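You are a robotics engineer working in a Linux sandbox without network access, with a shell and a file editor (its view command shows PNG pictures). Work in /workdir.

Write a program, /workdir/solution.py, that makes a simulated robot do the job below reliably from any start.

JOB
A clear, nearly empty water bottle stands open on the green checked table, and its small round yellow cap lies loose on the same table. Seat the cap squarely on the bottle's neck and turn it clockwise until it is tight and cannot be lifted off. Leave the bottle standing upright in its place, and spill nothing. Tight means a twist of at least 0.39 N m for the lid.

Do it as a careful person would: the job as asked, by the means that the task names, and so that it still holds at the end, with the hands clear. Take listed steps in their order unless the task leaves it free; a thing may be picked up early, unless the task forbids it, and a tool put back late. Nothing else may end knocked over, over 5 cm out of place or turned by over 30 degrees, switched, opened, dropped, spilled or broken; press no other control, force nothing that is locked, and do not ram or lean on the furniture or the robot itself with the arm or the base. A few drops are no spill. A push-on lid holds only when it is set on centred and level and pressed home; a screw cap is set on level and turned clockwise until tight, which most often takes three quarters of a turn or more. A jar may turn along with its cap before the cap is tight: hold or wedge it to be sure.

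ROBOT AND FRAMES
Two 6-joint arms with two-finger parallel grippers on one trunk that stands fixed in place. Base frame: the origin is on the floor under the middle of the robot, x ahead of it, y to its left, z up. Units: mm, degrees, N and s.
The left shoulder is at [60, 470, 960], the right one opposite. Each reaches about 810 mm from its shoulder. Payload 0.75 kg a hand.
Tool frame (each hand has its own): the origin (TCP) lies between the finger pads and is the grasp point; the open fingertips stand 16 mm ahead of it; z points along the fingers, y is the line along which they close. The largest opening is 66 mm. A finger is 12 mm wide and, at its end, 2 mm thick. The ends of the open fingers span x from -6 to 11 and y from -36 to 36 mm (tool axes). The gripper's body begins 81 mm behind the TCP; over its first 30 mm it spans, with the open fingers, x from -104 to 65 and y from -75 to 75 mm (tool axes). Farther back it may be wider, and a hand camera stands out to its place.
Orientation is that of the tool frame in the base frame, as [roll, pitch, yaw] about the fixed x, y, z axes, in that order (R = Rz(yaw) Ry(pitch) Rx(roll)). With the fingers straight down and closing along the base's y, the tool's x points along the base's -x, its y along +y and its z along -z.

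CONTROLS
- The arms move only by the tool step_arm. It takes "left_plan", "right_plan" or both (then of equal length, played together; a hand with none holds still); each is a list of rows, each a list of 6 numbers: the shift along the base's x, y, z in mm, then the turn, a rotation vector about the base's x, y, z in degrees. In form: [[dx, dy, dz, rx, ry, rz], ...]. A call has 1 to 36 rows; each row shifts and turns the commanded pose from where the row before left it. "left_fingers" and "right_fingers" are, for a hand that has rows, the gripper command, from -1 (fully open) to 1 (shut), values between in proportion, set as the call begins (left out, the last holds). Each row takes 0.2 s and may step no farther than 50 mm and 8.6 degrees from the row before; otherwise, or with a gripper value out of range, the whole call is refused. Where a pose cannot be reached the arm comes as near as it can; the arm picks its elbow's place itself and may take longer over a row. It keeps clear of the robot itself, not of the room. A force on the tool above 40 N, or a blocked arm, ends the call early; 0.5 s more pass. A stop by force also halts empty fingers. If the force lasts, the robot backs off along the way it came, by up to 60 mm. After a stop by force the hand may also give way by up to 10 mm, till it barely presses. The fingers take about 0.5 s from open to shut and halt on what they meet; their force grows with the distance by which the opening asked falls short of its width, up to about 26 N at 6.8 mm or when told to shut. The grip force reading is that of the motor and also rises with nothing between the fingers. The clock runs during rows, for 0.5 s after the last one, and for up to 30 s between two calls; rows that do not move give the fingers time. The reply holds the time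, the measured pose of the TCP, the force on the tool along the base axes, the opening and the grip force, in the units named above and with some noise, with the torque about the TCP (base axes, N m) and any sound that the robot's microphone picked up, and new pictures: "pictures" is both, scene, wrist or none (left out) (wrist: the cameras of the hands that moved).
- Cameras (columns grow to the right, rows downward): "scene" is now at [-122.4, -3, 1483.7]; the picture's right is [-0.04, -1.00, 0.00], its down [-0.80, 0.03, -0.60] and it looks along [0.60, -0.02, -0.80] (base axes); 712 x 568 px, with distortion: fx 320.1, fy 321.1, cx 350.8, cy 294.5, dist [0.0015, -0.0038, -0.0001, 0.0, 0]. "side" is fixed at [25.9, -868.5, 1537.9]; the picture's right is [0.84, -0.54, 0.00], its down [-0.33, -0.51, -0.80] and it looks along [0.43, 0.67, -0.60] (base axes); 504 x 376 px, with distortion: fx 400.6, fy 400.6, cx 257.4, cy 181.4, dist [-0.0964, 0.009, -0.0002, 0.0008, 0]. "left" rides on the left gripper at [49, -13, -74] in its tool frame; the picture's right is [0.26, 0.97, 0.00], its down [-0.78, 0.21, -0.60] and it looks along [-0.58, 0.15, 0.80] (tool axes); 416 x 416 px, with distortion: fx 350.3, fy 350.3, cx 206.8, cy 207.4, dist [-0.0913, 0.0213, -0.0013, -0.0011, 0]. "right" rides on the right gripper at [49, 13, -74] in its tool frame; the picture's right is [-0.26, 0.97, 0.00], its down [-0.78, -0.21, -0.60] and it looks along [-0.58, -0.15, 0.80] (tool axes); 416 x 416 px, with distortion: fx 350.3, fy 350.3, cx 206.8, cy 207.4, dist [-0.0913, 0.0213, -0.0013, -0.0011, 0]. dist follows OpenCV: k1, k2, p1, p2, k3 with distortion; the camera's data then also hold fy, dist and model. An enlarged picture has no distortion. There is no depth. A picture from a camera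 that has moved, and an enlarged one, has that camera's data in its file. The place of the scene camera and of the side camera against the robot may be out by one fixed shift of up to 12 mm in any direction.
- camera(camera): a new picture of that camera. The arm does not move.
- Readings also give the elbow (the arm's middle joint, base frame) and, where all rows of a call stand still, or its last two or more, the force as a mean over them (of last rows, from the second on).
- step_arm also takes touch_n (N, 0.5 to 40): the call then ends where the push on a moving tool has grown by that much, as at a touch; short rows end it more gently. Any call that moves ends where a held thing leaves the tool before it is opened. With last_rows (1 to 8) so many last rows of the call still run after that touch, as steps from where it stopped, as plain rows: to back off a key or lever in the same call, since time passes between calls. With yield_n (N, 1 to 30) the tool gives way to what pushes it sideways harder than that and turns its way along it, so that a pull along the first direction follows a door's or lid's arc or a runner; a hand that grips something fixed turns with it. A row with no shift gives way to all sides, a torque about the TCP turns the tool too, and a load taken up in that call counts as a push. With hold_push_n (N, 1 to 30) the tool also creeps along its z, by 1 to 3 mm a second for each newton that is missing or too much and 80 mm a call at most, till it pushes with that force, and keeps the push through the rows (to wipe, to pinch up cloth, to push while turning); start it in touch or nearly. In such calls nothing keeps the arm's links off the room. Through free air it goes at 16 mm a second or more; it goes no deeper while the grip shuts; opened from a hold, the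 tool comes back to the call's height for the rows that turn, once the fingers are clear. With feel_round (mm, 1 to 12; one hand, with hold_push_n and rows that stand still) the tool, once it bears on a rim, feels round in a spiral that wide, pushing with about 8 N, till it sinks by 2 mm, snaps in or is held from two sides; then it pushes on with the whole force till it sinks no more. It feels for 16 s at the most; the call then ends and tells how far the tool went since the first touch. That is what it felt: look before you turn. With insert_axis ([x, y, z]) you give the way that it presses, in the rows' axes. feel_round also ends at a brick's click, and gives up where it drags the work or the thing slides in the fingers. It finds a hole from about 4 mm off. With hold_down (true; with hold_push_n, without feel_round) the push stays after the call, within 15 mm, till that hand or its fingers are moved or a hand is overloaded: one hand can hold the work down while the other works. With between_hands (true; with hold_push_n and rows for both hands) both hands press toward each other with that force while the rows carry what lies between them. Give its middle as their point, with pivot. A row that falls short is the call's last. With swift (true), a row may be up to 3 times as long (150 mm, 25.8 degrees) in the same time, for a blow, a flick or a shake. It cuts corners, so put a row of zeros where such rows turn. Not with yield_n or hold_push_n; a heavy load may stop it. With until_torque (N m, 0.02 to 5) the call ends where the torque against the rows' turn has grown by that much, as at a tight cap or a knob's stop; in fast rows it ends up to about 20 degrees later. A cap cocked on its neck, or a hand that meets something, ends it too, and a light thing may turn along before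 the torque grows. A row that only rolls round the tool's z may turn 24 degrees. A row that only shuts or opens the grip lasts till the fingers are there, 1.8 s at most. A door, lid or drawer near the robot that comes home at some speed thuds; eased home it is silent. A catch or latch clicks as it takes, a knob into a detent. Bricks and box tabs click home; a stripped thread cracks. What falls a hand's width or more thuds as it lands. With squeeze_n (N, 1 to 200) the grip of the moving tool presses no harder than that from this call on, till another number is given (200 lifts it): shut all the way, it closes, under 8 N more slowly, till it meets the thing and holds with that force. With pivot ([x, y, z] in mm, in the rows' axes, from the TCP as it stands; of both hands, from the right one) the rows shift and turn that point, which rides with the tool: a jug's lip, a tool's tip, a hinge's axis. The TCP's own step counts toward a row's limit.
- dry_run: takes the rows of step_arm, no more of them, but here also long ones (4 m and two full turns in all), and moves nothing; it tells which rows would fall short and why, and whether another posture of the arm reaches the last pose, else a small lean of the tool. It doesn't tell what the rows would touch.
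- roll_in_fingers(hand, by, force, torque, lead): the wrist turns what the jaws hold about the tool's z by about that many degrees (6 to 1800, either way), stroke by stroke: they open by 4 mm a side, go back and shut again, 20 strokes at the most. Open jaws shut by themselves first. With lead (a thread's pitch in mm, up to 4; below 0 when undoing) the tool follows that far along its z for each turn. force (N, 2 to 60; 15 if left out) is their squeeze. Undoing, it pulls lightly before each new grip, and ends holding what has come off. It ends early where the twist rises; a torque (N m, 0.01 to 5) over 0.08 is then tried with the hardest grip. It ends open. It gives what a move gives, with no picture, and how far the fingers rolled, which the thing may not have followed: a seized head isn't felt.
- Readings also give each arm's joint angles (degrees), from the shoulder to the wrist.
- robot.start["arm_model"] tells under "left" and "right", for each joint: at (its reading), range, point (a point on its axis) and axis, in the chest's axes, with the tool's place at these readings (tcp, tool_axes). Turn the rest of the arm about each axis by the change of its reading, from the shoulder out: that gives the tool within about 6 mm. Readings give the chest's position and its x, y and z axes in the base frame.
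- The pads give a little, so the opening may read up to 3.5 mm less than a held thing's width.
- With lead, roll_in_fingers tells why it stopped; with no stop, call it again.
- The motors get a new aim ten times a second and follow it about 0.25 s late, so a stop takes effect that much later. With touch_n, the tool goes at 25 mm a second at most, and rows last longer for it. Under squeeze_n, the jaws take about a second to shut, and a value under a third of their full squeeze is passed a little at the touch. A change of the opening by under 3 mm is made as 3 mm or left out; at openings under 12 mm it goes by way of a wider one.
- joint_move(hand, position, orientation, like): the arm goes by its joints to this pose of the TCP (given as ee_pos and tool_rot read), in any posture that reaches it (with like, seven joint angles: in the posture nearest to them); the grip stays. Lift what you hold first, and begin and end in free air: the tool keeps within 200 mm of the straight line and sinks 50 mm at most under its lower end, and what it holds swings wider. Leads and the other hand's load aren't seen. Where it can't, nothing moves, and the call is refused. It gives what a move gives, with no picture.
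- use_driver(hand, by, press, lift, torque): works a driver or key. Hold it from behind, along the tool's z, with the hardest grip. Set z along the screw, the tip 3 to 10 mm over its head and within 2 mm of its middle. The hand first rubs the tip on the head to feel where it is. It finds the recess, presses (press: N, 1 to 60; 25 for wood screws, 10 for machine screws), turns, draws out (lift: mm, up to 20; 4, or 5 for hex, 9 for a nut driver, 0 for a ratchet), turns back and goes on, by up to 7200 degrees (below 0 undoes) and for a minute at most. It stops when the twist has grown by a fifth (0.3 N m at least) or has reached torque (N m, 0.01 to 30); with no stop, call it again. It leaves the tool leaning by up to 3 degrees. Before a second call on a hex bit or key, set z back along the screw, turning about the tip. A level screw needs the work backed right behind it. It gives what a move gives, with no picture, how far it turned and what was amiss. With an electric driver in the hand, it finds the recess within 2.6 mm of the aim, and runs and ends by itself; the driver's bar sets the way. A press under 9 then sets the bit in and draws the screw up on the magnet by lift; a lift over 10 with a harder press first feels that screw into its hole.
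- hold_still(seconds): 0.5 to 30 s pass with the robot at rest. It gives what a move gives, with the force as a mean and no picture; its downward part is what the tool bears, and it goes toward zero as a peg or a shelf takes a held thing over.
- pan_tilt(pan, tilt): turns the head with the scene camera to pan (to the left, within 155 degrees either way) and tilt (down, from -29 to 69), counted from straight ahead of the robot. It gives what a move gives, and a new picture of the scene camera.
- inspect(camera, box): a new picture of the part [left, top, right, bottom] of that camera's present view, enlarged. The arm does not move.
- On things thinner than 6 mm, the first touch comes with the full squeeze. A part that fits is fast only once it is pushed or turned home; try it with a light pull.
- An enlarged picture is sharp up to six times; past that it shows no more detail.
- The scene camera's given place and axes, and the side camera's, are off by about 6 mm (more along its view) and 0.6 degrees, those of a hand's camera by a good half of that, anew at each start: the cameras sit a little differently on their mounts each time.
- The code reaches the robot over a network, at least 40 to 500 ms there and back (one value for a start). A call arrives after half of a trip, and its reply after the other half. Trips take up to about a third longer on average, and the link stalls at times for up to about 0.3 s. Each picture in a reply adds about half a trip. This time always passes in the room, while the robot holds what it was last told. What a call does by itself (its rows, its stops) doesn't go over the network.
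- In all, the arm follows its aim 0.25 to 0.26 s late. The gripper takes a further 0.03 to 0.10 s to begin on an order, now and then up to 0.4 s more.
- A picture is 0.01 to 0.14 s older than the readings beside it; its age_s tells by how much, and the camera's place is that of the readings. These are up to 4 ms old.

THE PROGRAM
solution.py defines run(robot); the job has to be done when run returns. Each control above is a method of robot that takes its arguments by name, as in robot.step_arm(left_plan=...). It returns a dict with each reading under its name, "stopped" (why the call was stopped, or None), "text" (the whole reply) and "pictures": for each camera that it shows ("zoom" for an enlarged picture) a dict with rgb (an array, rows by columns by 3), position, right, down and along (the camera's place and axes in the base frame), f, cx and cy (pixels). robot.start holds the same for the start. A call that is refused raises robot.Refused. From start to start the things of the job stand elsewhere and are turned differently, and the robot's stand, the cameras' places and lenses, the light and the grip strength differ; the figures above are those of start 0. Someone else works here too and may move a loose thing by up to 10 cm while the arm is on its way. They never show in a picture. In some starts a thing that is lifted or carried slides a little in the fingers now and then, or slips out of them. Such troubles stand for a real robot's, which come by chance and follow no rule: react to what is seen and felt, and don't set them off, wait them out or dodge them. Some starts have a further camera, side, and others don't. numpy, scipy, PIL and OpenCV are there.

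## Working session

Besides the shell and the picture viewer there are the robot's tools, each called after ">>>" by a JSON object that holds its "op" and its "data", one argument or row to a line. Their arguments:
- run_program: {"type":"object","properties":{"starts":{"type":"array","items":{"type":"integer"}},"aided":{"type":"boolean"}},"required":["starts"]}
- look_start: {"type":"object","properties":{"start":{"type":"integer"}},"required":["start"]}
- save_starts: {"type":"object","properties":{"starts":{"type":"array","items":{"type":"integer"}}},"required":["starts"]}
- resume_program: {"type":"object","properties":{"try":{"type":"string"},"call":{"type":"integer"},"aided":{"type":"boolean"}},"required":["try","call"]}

Start 0 reads:
clock: 0.0
left_ee_pos: [267.0, 113.8, 1091.0]
left_tool_rot: [179.4, -0.2, -180.0]
left_force: [-1.0, 0.6, -1.1]
left_moment: [-0.05, -0.01, 0.0]
left_opening: 66.0
left_grasp_force: 0.1
left_joint angles: [59.9, 11.5, 0.0, 69.3, 0.0, 99.9, 59.8]
left_elbow: [119.0, 368.0, 1242.0]
right_ee_pos: [344.6, -697.7, 1054.0]
right_tool_rot: [178.8, -1.8, 179.9]
right_force: [-0.4, -1.1, 0.4]
right_moment: [0.01, 0.0, -0.01]
right_opening: 66.0
right_grasp_force: 0.0
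right_joint angles: [-38.5, 2.4, 0.0, 88.3, -0.1, 91.5, -38.5]
right_elbow: [115.9, -515.0, 1257.0]
chest position: [0.1, -0.1, 960.0]
chest axes: [[1.0, -0.0002, 0.0], [0.0002, 1.0, 0.0], [0.0, 0.0, 1.0]]
head pan, tilt: [-2.1, 53.2]
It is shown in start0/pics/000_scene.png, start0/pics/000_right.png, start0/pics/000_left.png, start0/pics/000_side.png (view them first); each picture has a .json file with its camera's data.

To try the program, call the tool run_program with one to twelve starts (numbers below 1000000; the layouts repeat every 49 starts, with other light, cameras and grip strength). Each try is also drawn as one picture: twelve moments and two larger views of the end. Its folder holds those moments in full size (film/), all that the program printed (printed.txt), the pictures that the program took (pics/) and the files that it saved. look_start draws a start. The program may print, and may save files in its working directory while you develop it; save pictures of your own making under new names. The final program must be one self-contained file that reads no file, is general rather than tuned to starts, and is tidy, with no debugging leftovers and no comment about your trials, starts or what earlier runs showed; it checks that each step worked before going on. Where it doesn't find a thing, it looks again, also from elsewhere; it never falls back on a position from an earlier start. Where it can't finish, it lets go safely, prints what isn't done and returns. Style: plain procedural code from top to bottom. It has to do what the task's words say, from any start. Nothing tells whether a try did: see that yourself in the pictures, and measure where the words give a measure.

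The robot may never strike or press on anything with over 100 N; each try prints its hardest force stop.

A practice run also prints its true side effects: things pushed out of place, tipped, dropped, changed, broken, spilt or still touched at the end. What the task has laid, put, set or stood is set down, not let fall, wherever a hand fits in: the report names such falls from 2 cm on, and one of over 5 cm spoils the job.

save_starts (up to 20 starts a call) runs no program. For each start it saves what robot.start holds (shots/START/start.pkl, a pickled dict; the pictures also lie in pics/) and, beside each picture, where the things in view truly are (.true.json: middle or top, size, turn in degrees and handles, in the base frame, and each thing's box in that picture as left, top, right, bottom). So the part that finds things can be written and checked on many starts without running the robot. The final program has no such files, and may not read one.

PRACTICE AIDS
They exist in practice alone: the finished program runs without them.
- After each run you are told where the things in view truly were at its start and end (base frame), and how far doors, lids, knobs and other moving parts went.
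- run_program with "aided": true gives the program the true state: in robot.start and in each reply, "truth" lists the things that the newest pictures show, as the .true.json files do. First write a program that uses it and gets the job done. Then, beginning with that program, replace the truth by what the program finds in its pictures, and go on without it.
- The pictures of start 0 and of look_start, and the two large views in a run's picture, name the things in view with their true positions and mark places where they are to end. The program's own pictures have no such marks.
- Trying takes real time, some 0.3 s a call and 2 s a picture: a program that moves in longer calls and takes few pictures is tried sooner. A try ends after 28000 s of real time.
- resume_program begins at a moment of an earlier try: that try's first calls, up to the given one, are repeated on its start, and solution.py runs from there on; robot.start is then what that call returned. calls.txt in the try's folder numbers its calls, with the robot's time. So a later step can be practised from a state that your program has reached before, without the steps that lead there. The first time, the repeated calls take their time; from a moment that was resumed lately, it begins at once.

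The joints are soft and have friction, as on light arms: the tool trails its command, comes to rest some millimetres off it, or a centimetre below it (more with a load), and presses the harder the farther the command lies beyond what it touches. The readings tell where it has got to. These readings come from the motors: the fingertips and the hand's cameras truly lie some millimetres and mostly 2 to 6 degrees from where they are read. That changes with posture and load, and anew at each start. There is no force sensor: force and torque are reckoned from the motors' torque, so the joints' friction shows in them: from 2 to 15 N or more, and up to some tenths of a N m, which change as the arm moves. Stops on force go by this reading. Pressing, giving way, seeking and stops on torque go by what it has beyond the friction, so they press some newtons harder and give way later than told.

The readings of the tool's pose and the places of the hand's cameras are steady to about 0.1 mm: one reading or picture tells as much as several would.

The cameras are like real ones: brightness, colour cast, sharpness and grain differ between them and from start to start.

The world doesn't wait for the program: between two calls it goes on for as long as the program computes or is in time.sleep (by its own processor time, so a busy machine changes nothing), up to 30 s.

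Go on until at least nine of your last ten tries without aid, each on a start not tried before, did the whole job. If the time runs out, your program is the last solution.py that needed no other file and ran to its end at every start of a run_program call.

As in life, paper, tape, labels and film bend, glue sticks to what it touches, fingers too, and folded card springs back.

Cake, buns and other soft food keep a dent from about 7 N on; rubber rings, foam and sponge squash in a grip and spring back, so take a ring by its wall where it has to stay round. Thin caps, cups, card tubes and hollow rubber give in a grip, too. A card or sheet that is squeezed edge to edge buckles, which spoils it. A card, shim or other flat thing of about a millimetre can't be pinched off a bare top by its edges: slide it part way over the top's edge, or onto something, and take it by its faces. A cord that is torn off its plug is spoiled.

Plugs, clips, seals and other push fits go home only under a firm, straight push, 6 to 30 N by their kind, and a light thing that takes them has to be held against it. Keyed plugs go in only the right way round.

```bash
cd /workdir; ls -laR . | head -50; for f in start0/pics/*.json; do echo $f; cat $f; echo; done; nproc; free -g; python3 -c "import cv2, scipy, numpy; print(cv2.__version__, scipy.__version__, numpy.__version__)"; pip list 2>/dev/null
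```

```text
.:
total 16
drwxr-xr-x  4 agent agent 4096 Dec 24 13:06 .
drwxr-xr-x 22 root  root  4096 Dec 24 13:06 ..
drwxr-xr-x  2 agent agent 4096 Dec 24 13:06 pics
drwxr-xr-x  3 agent agent 4096 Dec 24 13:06 start0

./pics:
total 8
drwxr-xr-x 2 agent agent 4096 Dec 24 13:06 .
drwxr-xr-x 4 agent agent 4096 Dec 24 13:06 ..

./start0:
total 12
drwxr-xr-x 3 agent agent 4096 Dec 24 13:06 .
drwxr-xr-x 4 agent agent 4096 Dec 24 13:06 ..
drwxr-xr-x 2 agent agent 4096 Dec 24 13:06 pics

./start0/pics:
total 1136
drwxr-xr-x 2 agent agent   4096 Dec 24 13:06 .
drwxr-xr-x 3 agent agent   4096 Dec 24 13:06 ..
-rw-r--r-- 1 agent agent    275 Jan  1  1970 000_left.json
-rw-r--r-- 1 agent agent 211085 Jan  1  1970 000_left.png
-rw-r--r-- 1 agent agent    275 Jan  1  1970 000_right.json
-rw-r--r-- 1 agent agent 216466 Jan  1  1970 000_right.png
-rw-r--r-- 1 agent agent    272 Jan  1  1970 000_scene.json
-rw-r--r-- 1 agent agent 457686 Jan  1  1970 000_scene.png
-rw-r--r-- 1 agent agent    274 Jan  1  1970 000_side.json
-rw-r--r-- 1 agent agent 247410 Jan  1  1970 000_side.png
start0/pics/000_left.json
{"position": [219.1, 99.9, 1164.1], "right": [-0.2552, 0.9668, 0.0107], "down": [0.7783, 0.1988, 0.5955], "along": [0.5737, 0.1602, -0.8032], "f": 350.3, "cx": 206.8, "cy": 207.4, "fy": 350.3, "dist": [-0.0913, 0.0213, -0.0013, -0.0011, 0], "model": "radial", "age_s": 0.038}
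start0/pics/000_right.json
{"position": [296.9, -687.0, 1129.6], "right": [0.2584, 0.9659, 0.0132], "down": [0.7932, -0.22, 0.5679], "along": [0.5514, -0.1362, -0.823], "f": 350.3, "cx": 206.8, "cy": 207.4, "fy": 350.3, "dist": [-0.0913, 0.0213, -0.0013, -0.0011, 0], "model": "radial", "age_s": 0.025}
start0/pics/000_scene.json
{"position": [-122.4, -3.0, 1483.7], "right": [-0.0366, -0.9993, 0.0], "down": [-0.7999, 0.0293, -0.5994], "along": [0.599, -0.0219, -0.8005], "f": 320.1, "cx": 350.8, "cy": 294.5, "fy": 321.1, "dist": [0.0015, -0.0038, -0.0001, 0.0, 0], "model": "radial", "age_s": 0.029}
start0/pics/000_side.json
{"position": [25.9, -868.5, 1537.9], "right": [0.8406, -0.5416, 0.0], "down": [-0.3256, -0.5054, -0.7991], "along": [0.4328, 0.6717, -0.6012], "f": 400.6, "cx": 257.4, "cy": 181.4, "fy": 400.6, "dist": [-0.0964, 0.009, -0.0002, 0.0008, 0], "model": "radial", "age_s": 0.026}
2
               total        used        free      shared  buff/cache   available
Mem:               3           0           3           0           0           3
Swap:              0           0           0
4.12.0 1.16.1 2.3.5
```

View /workdir/start0/pics/000_scene.png

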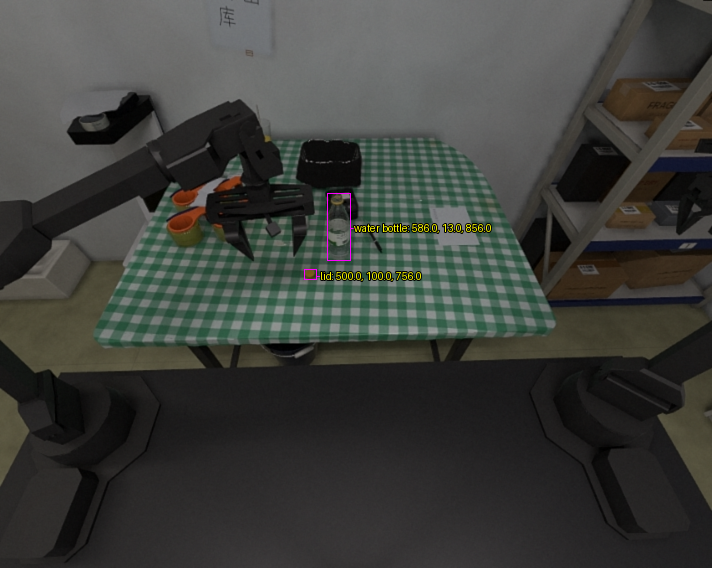

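View /workdir/start0/pics/000_right.png

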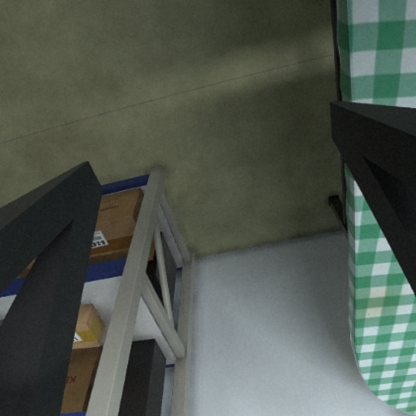

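View /workdir/start0/pics/000_left.png

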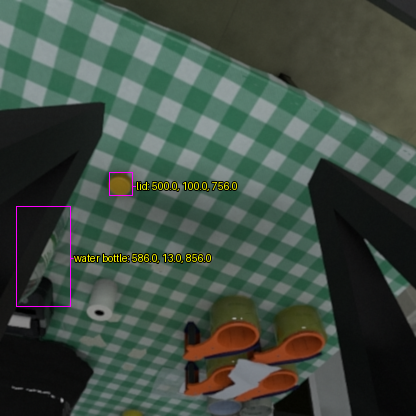

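View /workdir/start0/pics/000_side.png

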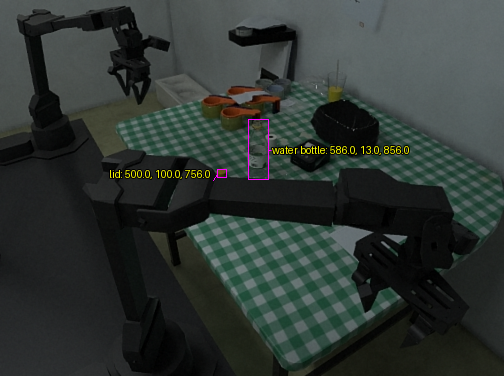

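>>> {"op": "save_starts", "data": {
  "starts": [0,1,2,3,4,5,6,7,8,9,10,11,12,13,14,15,16,17,18,19]
}}

```text
shots/0: start.pkl, pics/000_scene.true.json, pics/000_right.true.json, pics/000_left.true.json, pics/000_side.true.json
shots/1: start.pkl, pics/000_scene.true.json, pics/000_right.true.json, pics/000_left.true.json, pics/000_side.true.json
shots/2: start.pkl, pics/000_scene.true.json, pics/000_right.true.json, pics/000_left.true.json, pics/000_side.true.json
shots/3: start.pkl, pics/000_scene.true.json, pics/000_right.true.json, pics/000_left.true.json, pics/000_side.true.json
shots/4: start.pkl, pics/000_scene.true.json, pics/000_right.true.json, pics/000_left.true.json, pics/000_side.true.json
shots/5: start.pkl, pics/000_scene.true.json, pics/000_right.true.json, pics/000_left.true.json, pics/000_side.true.json
shots/6: start.pkl, pics/000_scene.true.json, pics/000_right.true.json, pics/000_left.true.json, pics/000_side.true.json
shots/7: start.pkl, pics/000_scene.true.json, pics/000_right.true.json, pics/000_left.true.json, pics/000_side.true.json
shots/8: start.pkl, pics/000_scene.true.json, pics/000_right.true.json, pics/000_left.true.json, pics/000_side.true.json
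shots/9: start.pkl, pics/000_scene.true.json, pics/000_right.true.json, pics/000_left.true.json, pics/000_side.true.json
shots/10: start.pkl, pics/000_scene.true.json, pics/000_right.true.json, pics/000_left.true.json, pics/000_side.true.json
shots/11: start.pkl, pics/000_scene.true.json, pics/000_right.true.json, pics/000_left.true.json, pics/000_side.true.json
shots/12: start.pkl, pics/000_scene.true.json, pics/000_right.true.json, pics/000_left.true.json, pics/000_side.true.json
shots/13: start.pkl, pics/000_scene.true.json, pics/000_right.true.json, pics/000_left.true.json, pics/000_side.true.json
shots/14: start.pkl, pics/000_scene.true.json, pics/000_right.true.json, pics/000_left.true.json, pics/000_side.true.json
shots/15: start.pkl, pics/000_scene.true.json, pics/000_right.true.json, pics/000_left.true.json, pics/000_side.true.json
shots/16: start.pkl, pics/000_scene.true.json, pics/000_right.true.json, pics/000_left.true.json, pics/000_side.true.json
shots/17: start.pkl, pics/000_scene.true.json, pics/000_right.true.json, pics/000_left.true.json, pics/000_side.true.json
shots/18: start.pkl, pics/000_scene.true.json, pics/000_right.true.json, pics/000_left.true.json, pics/000_side.true.json
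shots/19: start.pkl, pics/000_scene.true.json, pics/000_right.true.json, pics/000_left.true.json, pics/000_side.true.json
```

```bash
cd /workdir; ls -R shots/1; cat shots/0/pics/000_scene.true.json; echo; cat shots/1/pics/000_scene.true.json; python3 -c "
import pickle
s=pickle.load(open('shots/0/start.pkl','rb'))
for k,v in s.items():
    if k=='pictures':
        for c,p in v.items(): print(c,{a:(b if a!='rgb' else b.shape) for a,b in p.items()})
    else: print(k,':',v)
"
```

```text
shots/1:
pics
start.pkl

shots/1/pics:
000_left.json
000_left.png
000_left.true.json
000_right.json
000_right.png
000_right.true.json
000_scene.json
000_scene.png
000_scene.true.json
000_side.json
000_side.png
000_side.true.json
{"time_s": 0.0, "things": [{"name": "water bottle", "centre": [586.0, 13.0, 856.0], "size": [64.0, 64.0, 213.0], "yaw": -172.0, "tilt": 0, "foot_top_z": [750.0, 963.0], "box": [327, 193, 350, 260]}, {"name": "lid", "centre": [500.0, 100.0, 756.0], "size": [32.0, 32.0, 13.0], "yaw": -90.0, "tilt": 0, "foot_top_z": [750.0, 763.0], "box": [304, 269, 316, 279]}]}
{"time_s": 0.0, "things": [{"name": "water bottle", "centre": [396.0, 62.0, 856.0], "size": [64.0, 64.0, 213.0], "yaw": 5.0, "tilt": 0, "foot_top_z": [750.0, 963.0], "box": [331, 323, 355, 387]}, {"name": "lid", "centre": [450.0, 150.0, 756.0], "size": [32.0, 32.0, 13.0], "yaw": -90.0, "tilt": 0, "foot_top_z": [750.0, 763.0], "box": [312, 355, 322, 366]}, {"name": "pen button", "centre": [537.0, -67.0, 755.0], "moves": "slides", "axis": [0.96, 0.29, 0.0], "now": -0.0, "shut_open": [0.0, 5.0]}, {"name": "full paper roll", "centre": [668.0, 183.0, 778.0], "size": [41.0, 41.0, 57.0], "yaw": 60.0, "tilt": 0, "foot_top_z": [750.0, 807.0], "box": [310, 296, 323, 316]}, {"name": "ballpoint pen", "centre": [604.0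, -48.0, 755.0], "size": [13.0, 11.0, 130.0], "yaw": -73.0, "tilt": 90, "foot_top_z": [748.0, 762.0], "box": [376, 316, 389, 342]}]}stopped : None
text : clock: 0.0
left_ee_pos: [267.0, 113.8, 1091.0]
left_tool_rot: [179.4, -0.2, -180.0]
left_force: [-1.0, 0.6, -1.1]
left_moment: [-0.05, -0.01, 0.0]
left_opening: 66.0
left_grasp_force: 0.1
left_joint angles: [59.9, 11.5, 0.0, 69.3, 0.0, 99.9, 59.8]
left_elbow: [119.0, 368.0, 1242.0]
right_ee_pos: [344.6, -697.7, 1054.0]
right_tool_rot: [178.8, -1.8, 179.9]
right_force: [-0.4, -1.1, 0.4]
right_moment: [0.01, 0.0, -0.01]
right_opening: 66.0
right_grasp_force: 0.0
right_joint angles: [-38.5, 2.4, 0.0, 88.3, -0.1, 91.5, -38.5]
right_elbow: [115.9, -515.0, 1257.0]
chest position: [0.1, -0.1, 960.0]
chest axes: [[1.0, -0.0002, 0.0], [0.0002, 1.0, 0.0], [0.0, 0.0, 1.0]]
head pan, tilt: [-2.1, 53.2]
clock : 0.0
left_ee_pos : [267.0, 113.8, 1091.0]
left_tool_rot : [179.4, -0.2, -180.0]
left_force : [-1.0, 0.6, -1.1]
left_moment : [-0.05, -0.01, 0.0]
left_opening : 66.0
left_grasp_force : 0.1
left_joint angles : [59.9, 11.5, 0.0, 69.3, 0.0, 99.9, 59.8]
left_elbow : [119.0, 368.0, 1242.0]
right_ee_pos : [344.6, -697.7, 1054.0]
right_tool_rot : [178.8, -1.8, 179.9]
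right_force : [-0.4, -1.1, 0.4]
right_moment : [0.01, 0.0, -0.01]
right_opening : 66.0
right_grasp_force : 0.0
right_joint angles : [-38.5, 2.4, 0.0, 88.3, -0.1, 91.5, -38.5]
right_elbow : [115.9, -515.0, 1257.0]
chest position : [0.1, -0.1, 960.0]
chest axes : [[1.0, -0.0002, 0.0], [0.0002, 1.0, 0.0], [0.0, 0.0, 1.0]]
head pan, tilt : [-2.1, 53.2]
scene {'position': array([-122.4,   -3. , 1483.7]), 'right': array([-0.0366, -0.9993,  0.    ]), 'down': array([-0.7999,  0.0293, -0.5994]), 'along': array([ 0.599 , -0.0219, -0.8005]), 'f': 320.1, 'cx': 350.8, 'cy': 294.5, 'fy': 321.1, 'dist': array([ 0.0015, -0.0038, -0.0001,  0.    ,  0.    ]), 'model': 'radial', 'age_s': 0.029, 'rgb': (568, 712, 3)}
right {'position': array([ 296.9, -687. , 1129.6]), 'right': array([0.2584, 0.9659, 0.0132]), 'down': array([ 0.7932, -0.22  ,  0.5679]), 'along': array([ 0.5514, -0.1362, -0.823 ]), 'f': 350.3, 'cx': 206.8, 'cy': 207.4, 'fy': 350.3, 'dist': array([-0.0913,  0.0213, -0.0013, -0.0011,  0.    ]), 'model': 'radial', 'age_s': 0.025, 'rgb': (416, 416, 3)}
left {'position': array([ 219.1,   99.9, 1164.1]), 'right': array([-0.2552,  0.9668,  0.0107]), 'down': array([0.7783, 0.1988, 0.5955]), 'along': array([ 0.5737,  0.1602, -0.8032]), 'f': 350.3, 'cx': 206.8, 'cy': 207.4, 'fy': 350.3, 'dist': array([-0.0913,  0.0213, -0.0013, -0.0011,  0.    ]), 'model': 'radial', 'age_s': 0.038, 'rgb': (416, 416, 3)}
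side {'position': array([  25.9, -868.5, 1537.9]), 'right': array([ 0.8406, -0.5416,  0.    ]), 'down': array([-0.3256, -0.5054, -0.7991]), 'along': array([ 0.4328,  0.6717, -0.6012]), 'f': 400.6, 'cx': 257.4, 'cy': 181.4, 'fy': 400.6, 'dist': array([-0.0964,  0.009 , -0.0002,  0.0008,  0.    ]), 'model': 'radial', 'age_s': 0.026, 'rgb': (376, 504, 3)}
arm_model : {'left': {'at': [59.85, 11.47, 0.0, 69.25, -0.05, 99.91, 59.78], 'range': [[-175.0, 175.0], [-104.0, 70.0], [0.0, 0.0], [2.0, 178.0], [-175.0, 175.0], [-105.0, 126.0], [-175.0, 175.0]], 'point': [[60.0, 470.0, -48.0], [60.0, 470.0, 0.0], [60.0, 470.0, 0.0], [119.3, 367.9, 282.2], [218.4, 197.3, 314.4], [268.0, 111.9, 330.5], [267.5, 113.0, 225.8]], 'axis': [[0.0, 0.0, -1.0], [0.8647, 0.5022, 0.0], [0.0, 0.0, 0.0], [0.8647, 0.5022, 0.0], [-0.4957, 0.8534, -0.1612], [0.8647, 0.5024, 0.0008], [0.0048, -0.0099, 0.9999]], 'slides': [False, False, False, False, False, False, False], 'tcp': [267.1, 113.9, 130.8], 'tool_axes': [[-1.0, 0.0003, 0.004], [0.0003, 1.0, 0.0099], [-0.004, 0.0099, -0.9999]]}, 'right': {'at': [-38.54, 2.42, 0.0, 88.26, -0.15, 91.51, -38.51], 'range': [[-175.0, 175.0], [-104.0, 70.0], [0.0, 0.0], [2.0, 178.0], [-175.0, 175.0], [-105.0, 126.0], [-175.0, 175.0]], 'point': [[60.0, -470.0, -48.1], [60.0, -470.0, 0.0], [60.0, -470.0, 0.0], [116.4, -515.0, 297.2], [272.8, -639.6, 294.9], [351.0, -701.9, 293.7], [347.8, -699.6, 189.0]], 'axis': [[0.0, 0.0, 1.0], [0.6231, 0.7821, 0.0], [0.0, 0.0, 0.0], [0.6231, 0.7821, 0.0], [0.7821, -0.6231, -0.0118], [0.6231, 0.7821, -0.0026], [-0.0314, 0.0217, -0.9993]], 'slides': [False, False, False, False, False, False, False], 'tcp': [344.9, -697.5, 94.1], 'tool_axes': [[-0.9995, 0.0011, 0.0306], [0.0017, 0.9998, 0.0217], [-0.0306, 0.0217, -0.9993]]}}
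```

>>> {"op": "save_starts", "data": {
  "starts": [20,21,22,23,24,25,26,27,28,29,30,31,32,33,34,35,36,37,38,39]
}}

```text
shots/20: start.pkl, pics/000_scene.true.json, pics/000_right.true.json, pics/000_left.true.json, pics/000_side.true.json
shots/21: start.pkl, pics/000_scene.true.json, pics/000_right.true.json, pics/000_left.true.json, pics/000_side.true.json
shots/22: start.pkl, pics/000_scene.true.json, pics/000_right.true.json, pics/000_left.true.json, pics/000_side.true.json
shots/23: start.pkl, pics/000_scene.true.json, pics/000_right.true.json, pics/000_left.true.json, pics/000_side.true.json
shots/24: start.pkl, pics/000_scene.true.json, pics/000_right.true.json, pics/000_left.true.json, pics/000_side.true.json
shots/25: start.pkl, pics/000_scene.true.json, pics/000_right.true.json, pics/000_left.true.json, pics/000_side.true.json
shots/26: start.pkl, pics/000_scene.true.json, pics/000_right.true.json, pics/000_left.true.json, pics/000_side.true.json
shots/27: start.pkl, pics/000_scene.true.json, pics/000_right.true.json, pics/000_left.true.json, pics/000_side.true.json
shots/28: start.pkl, pics/000_scene.true.json, pics/000_right.true.json, pics/000_left.true.json, pics/000_side.true.json
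shots/29: start.pkl, pics/000_scene.true.json, pics/000_right.true.json, pics/000_left.true.json, pics/000_side.true.json
shots/30: start.pkl, pics/000_scene.true.json, pics/000_right.true.json, pics/000_left.true.json, pics/000_side.true.json
shots/31: start.pkl, pics/000_scene.true.json, pics/000_right.true.json, pics/000_left.true.json, pics/000_side.true.json
shots/32: start.pkl, pics/000_scene.true.json, pics/000_right.true.json, pics/000_left.true.json, pics/000_side.true.json
shots/33: start.pkl, pics/000_scene.true.json, pics/000_right.true.json, pics/000_left.true.json, pics/000_side.true.json
shots/34: start.pkl, pics/000_scene.true.json, pics/000_right.true.json, pics/000_left.true.json, pics/000_side.true.json
shots/35: start.pkl, pics/000_scene.true.json, pics/000_right.true.json, pics/000_left.true.json, pics/000_side.true.json
shots/36: start.pkl, pics/000_scene.true.json, pics/000_right.true.json, pics/000_left.true.json, pics/000_side.true.json
shots/37: start.pkl, pics/000_scene.true.json, pics/000_right.true.json, pics/000_left.true.json, pics/000_side.true.json
shots/38: start.pkl, pics/000_scene.true.json, pics/000_right.true.json, pics/000_left.true.json, pics/000_side.true.json
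shots/39: start.pkl, pics/000_scene.true.json, pics/000_right.true.json, pics/000_left.true.json, pics/000_side.true.json
```

```bash
cd /workdir; cat > /tmp/lay.py <<'E'
import pickle, json, glob, os
import numpy as np
for i in sorted(int(d) for d in os.listdir('shots')):
    s=pickle.load(open(f'shots/{i}/start.pkl','rb'))
    th={}
    for f in glob.glob(f'shots/{i}/pics/*.true.json'):
        for t in json.load(open(f))['things']: th[t['name']]=t
    b=th.get('water bottle',{}); l=th.get('lid',{})
    print(i,'B',b.get('centre'),b.get('size'),'L',l.get('centre'),l.get('size'),l.get('tilt'),'| L',s['left_ee_pos'],'R',s['right_ee_pos'],s['head pan, tilt'],s['chest position'],list(s['pictures'])[3:], s['pictures']['scene']['position'])
E
python3 /tmp/lay.py
```

```text
0 B [586.0, 13.0, 856.0] [64.0, 64.0, 213.0] L [500.0, 100.0, 756.0] [32.0, 32.0, 13.0] 0 | L [267.0, 113.8, 1091.0] R [344.6, -697.7, 1054.0] [-2.1, 53.2] [0.1, -0.1, 960.0] ['side'] [-122.4   -3.  1483.7]
1 B [396.0, 62.0, 856.0] [64.0, 64.0, 213.0] L [450.0, 150.0, 756.0] [32.0, 32.0, 13.0] 0 | L [346.2, 235.6, 1070.1] R [284.8, -55.4, 1067.7] [3.9, 40.6] [0.1, -0.0, 960.0] ['side'] [-109.     6.7 1503.9]
2 B [504.0, -99.0, 856.0] [64.0, 64.0, 213.0] L [500.0, 50.0, 756.0] [32.0, 32.0, 13.0] 0 | L [278.0, 82.9, 1104.7] R [301.3, -742.7, 1057.0] [10.2, 42.2] [0.3, -0.1, 959.9] ['side'] [-111.7   17.1 1501.1]
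3 B [519.0, 52.0, 856.0] [64.0, 64.0, 213.0] L [500.0, 150.0, 756.0] [32.0, 32.0, 13.0] 0 | L [332.9, 253.7, 1091.9] R [279.0, -79.7, 1068.6] [12.2, 48.3] [0.0, 0.1, 960.1] ['side'] [-118.7   19.1 1491.1]
4 B [429.0, 10.0, 856.0] [64.0, 64.0, 213.0] L [450.0, 100.0, 756.0] [32.0, 32.0, 13.0] 0 | L [317.9, 156.2, 1069.7] R [279.8, -76.0, 1092.7] [-6.3, 46.0] [-0.0, 0.1, 960.0] ['side'] [-114.7  -10.1 1494.7]
5 B [312.0, -130.0, 856.0] [64.0, 64.0, 213.0] L [400.0, 50.0, 756.0] [32.0, 32.0, 13.0] 0 | L [282.0, 68.9, 1068.5] R [355.4, -220.5, 1070.0] [1.5, 59.9] [-0.1, -0.0, 960.0] ['side'] [-131.3    2.  1474.3]
6 B [395.0, -116.0, 856.0] [64.0, 64.0, 213.0] L [450.0, 100.0, 756.0] [32.0, 32.0, 13.0] 0 | L [278.8, 80.6, 1068.6] R [262.0, -125.1, 1116.7] [12.6, 55.0] [-0.0, 0.0, 959.9] ['side'] [-126.6   18.  1481. ]
7 B [437.0, -146.0, 856.0] [64.0, 64.0, 213.0] L [450.0, 50.0, 756.0] [32.0, 32.0, 13.0] 0 | L [286.5, 46.2, 1068.0] R [298.1, -191.8, 1112.3] [-24.3, 45.0] [0.0, -0.1, 960.2] ['side'] [-121.3  -38.6 1496.5]
8 B [415.0, 55.0, 856.0] [64.0, 64.0, 213.0] L [400.0, 150.0, 756.0] [32.0, 32.0, 13.0] 0 | L [289.4, 205.3, 1127.5] R [289.0, -29.1, 1067.5] [17.7, 54.9] [0.0, -0.0, 959.9] ['side'] [-128.5   25.  1481.1]
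9 B [417.0, -95.0, 856.0] [64.0, 64.0, 213.0] L [450.0, 100.0, 756.0] [32.0, 32.0, 13.0] 0 | L [268.2, 111.3, 1068.8] R [305.8, -178.9, 1070.0] [15.4, 49.6] [0.1, 0.0, 959.9] ['side'] [-121.3   23.6 1489.1]
10 B [384.0, -37.0, 856.0] [64.0, 64.0, 213.0] L [400.0, 150.0, 756.0] [32.0, 32.0, 13.0] 0 | L [319.7, 152.3, 1069.0] R [281.5, -68.9, 1068.5] [1.4, 60.4] [-0.0, -0.1, 960.0] ['side'] [-132.     1.9 1473.6]
11 B [604.0, 32.0, 856.0] [64.0, 64.0, 213.0] L [500.0, 100.0, 756.0] [32.0, 32.0, 13.0] 0 | L [349.4, 231.2, 1069.5] R [274.5, -93.7, 1068.8] [10.9, 37.4] [0.1, -0.1, 960.0] ['side'] [-108.    19.  1509.3]
12 B [440.0, -99.0, 856.0] [64.0, 64.0, 213.0] L [450.0, 150.0, 756.0] [32.0, 32.0, 13.0] 0 | L [268.4, 111.0, 1109.0] R [314.9, -161.8, 1069.4] [5.1, 48.2] [-0.1, 0.2, 960.1] ['side'] [-116.9    8.  1491.2]
13 B [447.0, -93.0, 856.0] [64.0, 64.0, 213.0] L [450.0, 150.0, 756.0] [32.0, 32.0, 13.0] 0 | L [266.2, 115.0, 1111.2] R [258.6, -131.2, 1113.6] [2.2, 57.5] [0.0, 0.1, 960.1] ['side'] [-128.     3.  1477.5]
14 B [386.0, 5.0, 856.0] [64.0, 64.0, 213.0] L [450.0, 100.0, 756.0] [32.0, 32.0, 13.0] 0 | L [303.2, 182.9, 1104.1] R [271.4, -100.9, 1068.4] [-3.3, 59.2] [-0.1, 0.0, 959.9] ['side'] [-130.5   -4.5 1475.1]
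15 B [431.0, -91.0, 856.0] [64.0, 64.0, 213.0] L [450.0, 150.0, 756.0] [32.0, 32.0, 13.0] 0 | L [319.8, 153.4, 1068.5] R [311.5, -168.8, 1069.6] [-12.2, 54.9] [-0.1, 0.1, 960.1] ['side'] [-126.4  -17.4 1481.1]
16 B [475.0, -7.0, 856.0] [64.0, 64.0, 213.0] L [450.0, 100.0, 756.0] [32.0, 32.0, 13.0] 0 | L [309.1, 174.3, 1070.0] R [280.1, -76.5, 1068.4] [-20.1, 58.4] [0.0, -0.2, 960.0] ['side'] [-133.9  -26.7 1476.2]
17 B [492.0, -184.0, 856.0] [64.0, 64.0, 213.0] L [450.0, 100.0, 756.0] [32.0, 32.0, 13.0] 0 | L [276.0, 89.7, 1068.8] R [281.7, -214.9, 1156.4] [-12.5, 49.5] [0.0, -0.1, 959.9] ['side'] [-120.   -19.3 1489.2]
18 B [399.0, -126.0, 856.0] [64.0, 64.0, 213.0] L [450.0, 150.0, 756.0] [32.0, 32.0, 13.0] 0 | L [275.5, 90.3, 1068.4] R [267.2, -112.3, 1068.9] [-18.0, 57.0] [0.1, -0.1, 960.0] ['side'] [-131.2  -24.6 1478.2]
19 B [553.0, -45.0, 856.0] [64.0, 64.0, 213.0] L [400.0, 50.0, 756.0] [32.0, 32.0, 13.0] 0 | L [264.7, 120.4, 1068.5] R [308.6, -173.6, 1069.4] [1.6, 34.2] [0.0, -0.1, 960.0] ['side'] [-103.8    3.  1515. ]
20 B [474.0, -108.0, 856.0] [64.0, 64.0, 213.0] L [500.0, 100.0, 756.0] [32.0, 32.0, 13.0] 0 | L [266.5, 115.2, 1069.1] R [306.8, -738.5, 1057.2] [10.2, 40.4] [0.1, -0.1, 959.9] ['side'] [-110.3   17.5 1504.1]
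21 B [477.0, -77.0, 856.0] [64.0, 64.0, 213.0] L [450.0, 50.0, 756.0] [32.0, 32.0, 13.0] 0 | L [277.2, 85.8, 1069.1] R [257.9, -132.7, 1122.8] [9.8, 58.9] [0.0, -0.0, 960.4] ['side'] [-131.    13.2 1475.6]
22 B [393.0, -57.0, 856.0] [64.0, 64.0, 213.0] L [400.0, 150.0, 756.0] [32.0, 32.0, 13.0] 0 | L [261.8, 126.0, 1101.0] R [268.3, -110.2, 1069.4] [-15.3, 55.8] [-0.0, -0.1, 959.9] ['side'] [-128.6  -21.4 1479.9]
23 B [405.0, -96.0, 856.0] [64.0, 64.0, 213.0] L [450.0, 100.0, 756.0] [32.0, 32.0, 13.0] 0 | L [265.1, 118.7, 1069.5] R [318.6, -154.7, 1069.8] [16.0, 47.8] [-0.1, -0.1, 960.0] ['side'] [-119.5   25.1 1492. ]
24 B [418.0, -142.0, 856.0] [64.0, 64.0, 213.0] L [400.0, 150.0, 756.0] [32.0, 32.0, 13.0] 0 | L [276.6, 87.6, 1068.3] R [313.8, -165.0, 1113.3] [7.8, 43.5] [-0.2, 0.2, 960.0] ['side'] [-112.3   13.  1499. ]
25 B [590.0, -33.0, 856.0] [64.0, 64.0, 213.0] L [450.0, 50.0, 756.0] [32.0, 32.0, 13.0] 0 | L [267.8, 112.4, 1069.1] R [268.6, -108.0, 1068.4] [1.5, 36.5] [-0.1, -0.1, 960.0] ['side'] [-105.5    2.7 1511. ]
26 B [534.0, -100.0, 856.0] [64.0, 64.0, 213.0] L [500.0, 100.0, 756.0] [32.0, 32.0, 13.0] 0 | L [277.6, 83.4, 1069.1] R [312.6, -166.1, 1069.6] [4.6, 56.0] [0.1, -0.1, 959.9] ['side'] [-126.2    6.5 1479.5]
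27 B [358.0, -48.0, 856.0] [64.0, 64.0, 213.0] L [450.0, 100.0, 756.0] [32.0, 32.0, 13.0] 0 | L [319.0, 155.0, 1069.2] R [272.7, -99.6, 1067.8] [-17.0, 50.4] [0.0, -0.1, 960.0] ['side'] [-122.8  -25.8 1487.9]
28 B [409.0, -99.0, 856.0] [64.0, 64.0, 213.0] L [500.0, 100.0, 756.0] [32.0, 32.0, 13.0] 0 | L [266.1, 116.3, 1121.1] R [307.0, -177.2, 1069.6] [4.0, 41.4] [0.0, -0.0, 959.9] ['side'] [-109.8    6.9 1502.4]
29 B [418.0, -13.0, 856.0] [64.0, 64.0, 213.0] L [400.0, 100.0, 756.0] [32.0, 32.0, 13.0] 0 | L [266.2, 115.8, 1068.7] R [274.1, -92.1, 1068.8] [20.4, 59.8] [-0.2, 0.0, 959.8] ['side'] [-135.9   26.4 1474.3]
30 B [412.0, -72.0, 856.0] [64.0, 64.0, 213.0] L [500.0, 50.0, 756.0] [32.0, 32.0, 13.0] 0 | L [271.8, 101.8, 1069.4] R [262.9, -121.6, 1113.4] [3.4, 57.3] [-0.0, 0.1, 960.1] ['side'] [-127.9    4.7 1477.7]
31 B [385.0, 61.0, 856.0] [64.0, 64.0, 213.0] L [450.0, 150.0, 756.0] [32.0, 32.0, 13.0] 0 | L [316.4, 274.7, 1159.2] R [284.2, -55.9, 1067.9] [11.8, 54.6] [-0.1, 0.2, 960.0] ['side'] [-126.    17.  1481.5]
32 B [508.0, -183.0, 856.0] [64.0, 64.0, 213.0] L [450.0, 100.0, 756.0] [32.0, 32.0, 13.0] 0 | L [287.6, 35.5, 1067.1] R [279.9, -216.9, 1135.6] [-15.5, 46.0] [0.1, -0.1, 960.0] ['side'] [-117.5  -24.9 1494.8]
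33 B [472.0, -129.0, 856.0] [64.0, 64.0, 213.0] L [500.0, 100.0, 756.0] [32.0, 32.0, 13.0] 0 | L [268.8, 109.7, 1097.0] R [299.2, -189.7, 1135.2] [-18.2, 46.5] [-0.0, -0.3, 959.9] ['side'] [-119.3  -28.8 1493.9]
34 B [338.0, -91.0, 856.0] [64.0, 64.0, 213.0] L [400.0, 50.0, 756.0] [32.0, 32.0, 13.0] 0 | L [282.8, 64.3, 1068.1] R [317.9, -156.8, 1070.0] [-10.9, 59.7] [-0.1, 0.1, 960.0] ['side'] [-132.4  -14.3 1474.5]
35 B [410.0, -83.0, 856.0] [64.0, 64.0, 213.0] L [500.0, 100.0, 756.0] [32.0, 32.0, 13.0] 0 | L [280.9, 74.5, 1068.4] R [317.8, -156.0, 1070.0] [17.8, 58.3] [0.1, 0.0, 960.1] ['side'] [-132.7   23.9 1476.4]
36 B [359.0, -159.0, 856.0] [64.0, 64.0, 213.0] L [400.0, 100.0, 756.0] [32.0, 32.0, 13.0] 0 | L [280.1, 75.6, 1068.7] R [309.9, -172.3, 1107.6] [-18.7, 59.1] [-0.0, 0.1, 959.9] ['side'] [-134.2  -24.6 1475.3]
37 B [456.0, -174.0, 856.0] [64.0, 64.0, 213.0] L [450.0, 50.0, 756.0] [32.0, 32.0, 13.0] 0 | L [286.6, 43.6, 1068.3] R [307.4, -176.5, 1070.1] [-11.3, 43.3] [-0.2, 0.1, 960.0] ['side'] [-113.3  -18.7 1499.2]
38 B [376.0, -64.0, 856.0] [64.0, 64.0, 213.0] L [450.0, 50.0, 756.0] [32.0, 32.0, 13.0] 0 | L [267.0, 112.7, 1068.6] R [316.6, -159.5, 1092.3] [-19.1, 42.9] [-0.1, 0.1, 960.0] ['side'] [-116.4  -31.5 1499.9]
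39 B [391.0, 28.0, 856.0] [64.0, 64.0, 213.0] L [450.0, 150.0, 756.0] [32.0, 32.0, 13.0] 0 | L [308.8, 174.1, 1069.3] R [283.0, -62.7, 1068.2] [17.1, 53.7] [0.0, -0.0, 960.1] ['side'] [-126.7   24.7 1482.9]
```

```bash
cd /workdir; cat > /tmp/mont.py <<'E'
import pickle, sys, cv2, numpy as np
ids=list(map(int,sys.argv[2:]))
ims=[]
for i in ids:
    s=pickle.load(open(f'shots/{i}/start.pkl','rb'))
    im=s['pictures']['scene']['rgb'][:,:,::-1].copy()
    cv2.putText(im,str(i),(10,30),0,1,(0,255,255),2)
    ims.append(im)
rows=[np.hstack(ims[k:k+3]) for k in range(0,len(ims),3)]
cv2.imwrite(sys.argv[1],np.vstack(rows))
E
mkdir -p my; python3 /tmp/mont.py my/m1.png 1 2 3 4 5 6; python3 /tmp/mont.py my/m2.png 7 11 17 19 34 36
```

```text
(no output)
```

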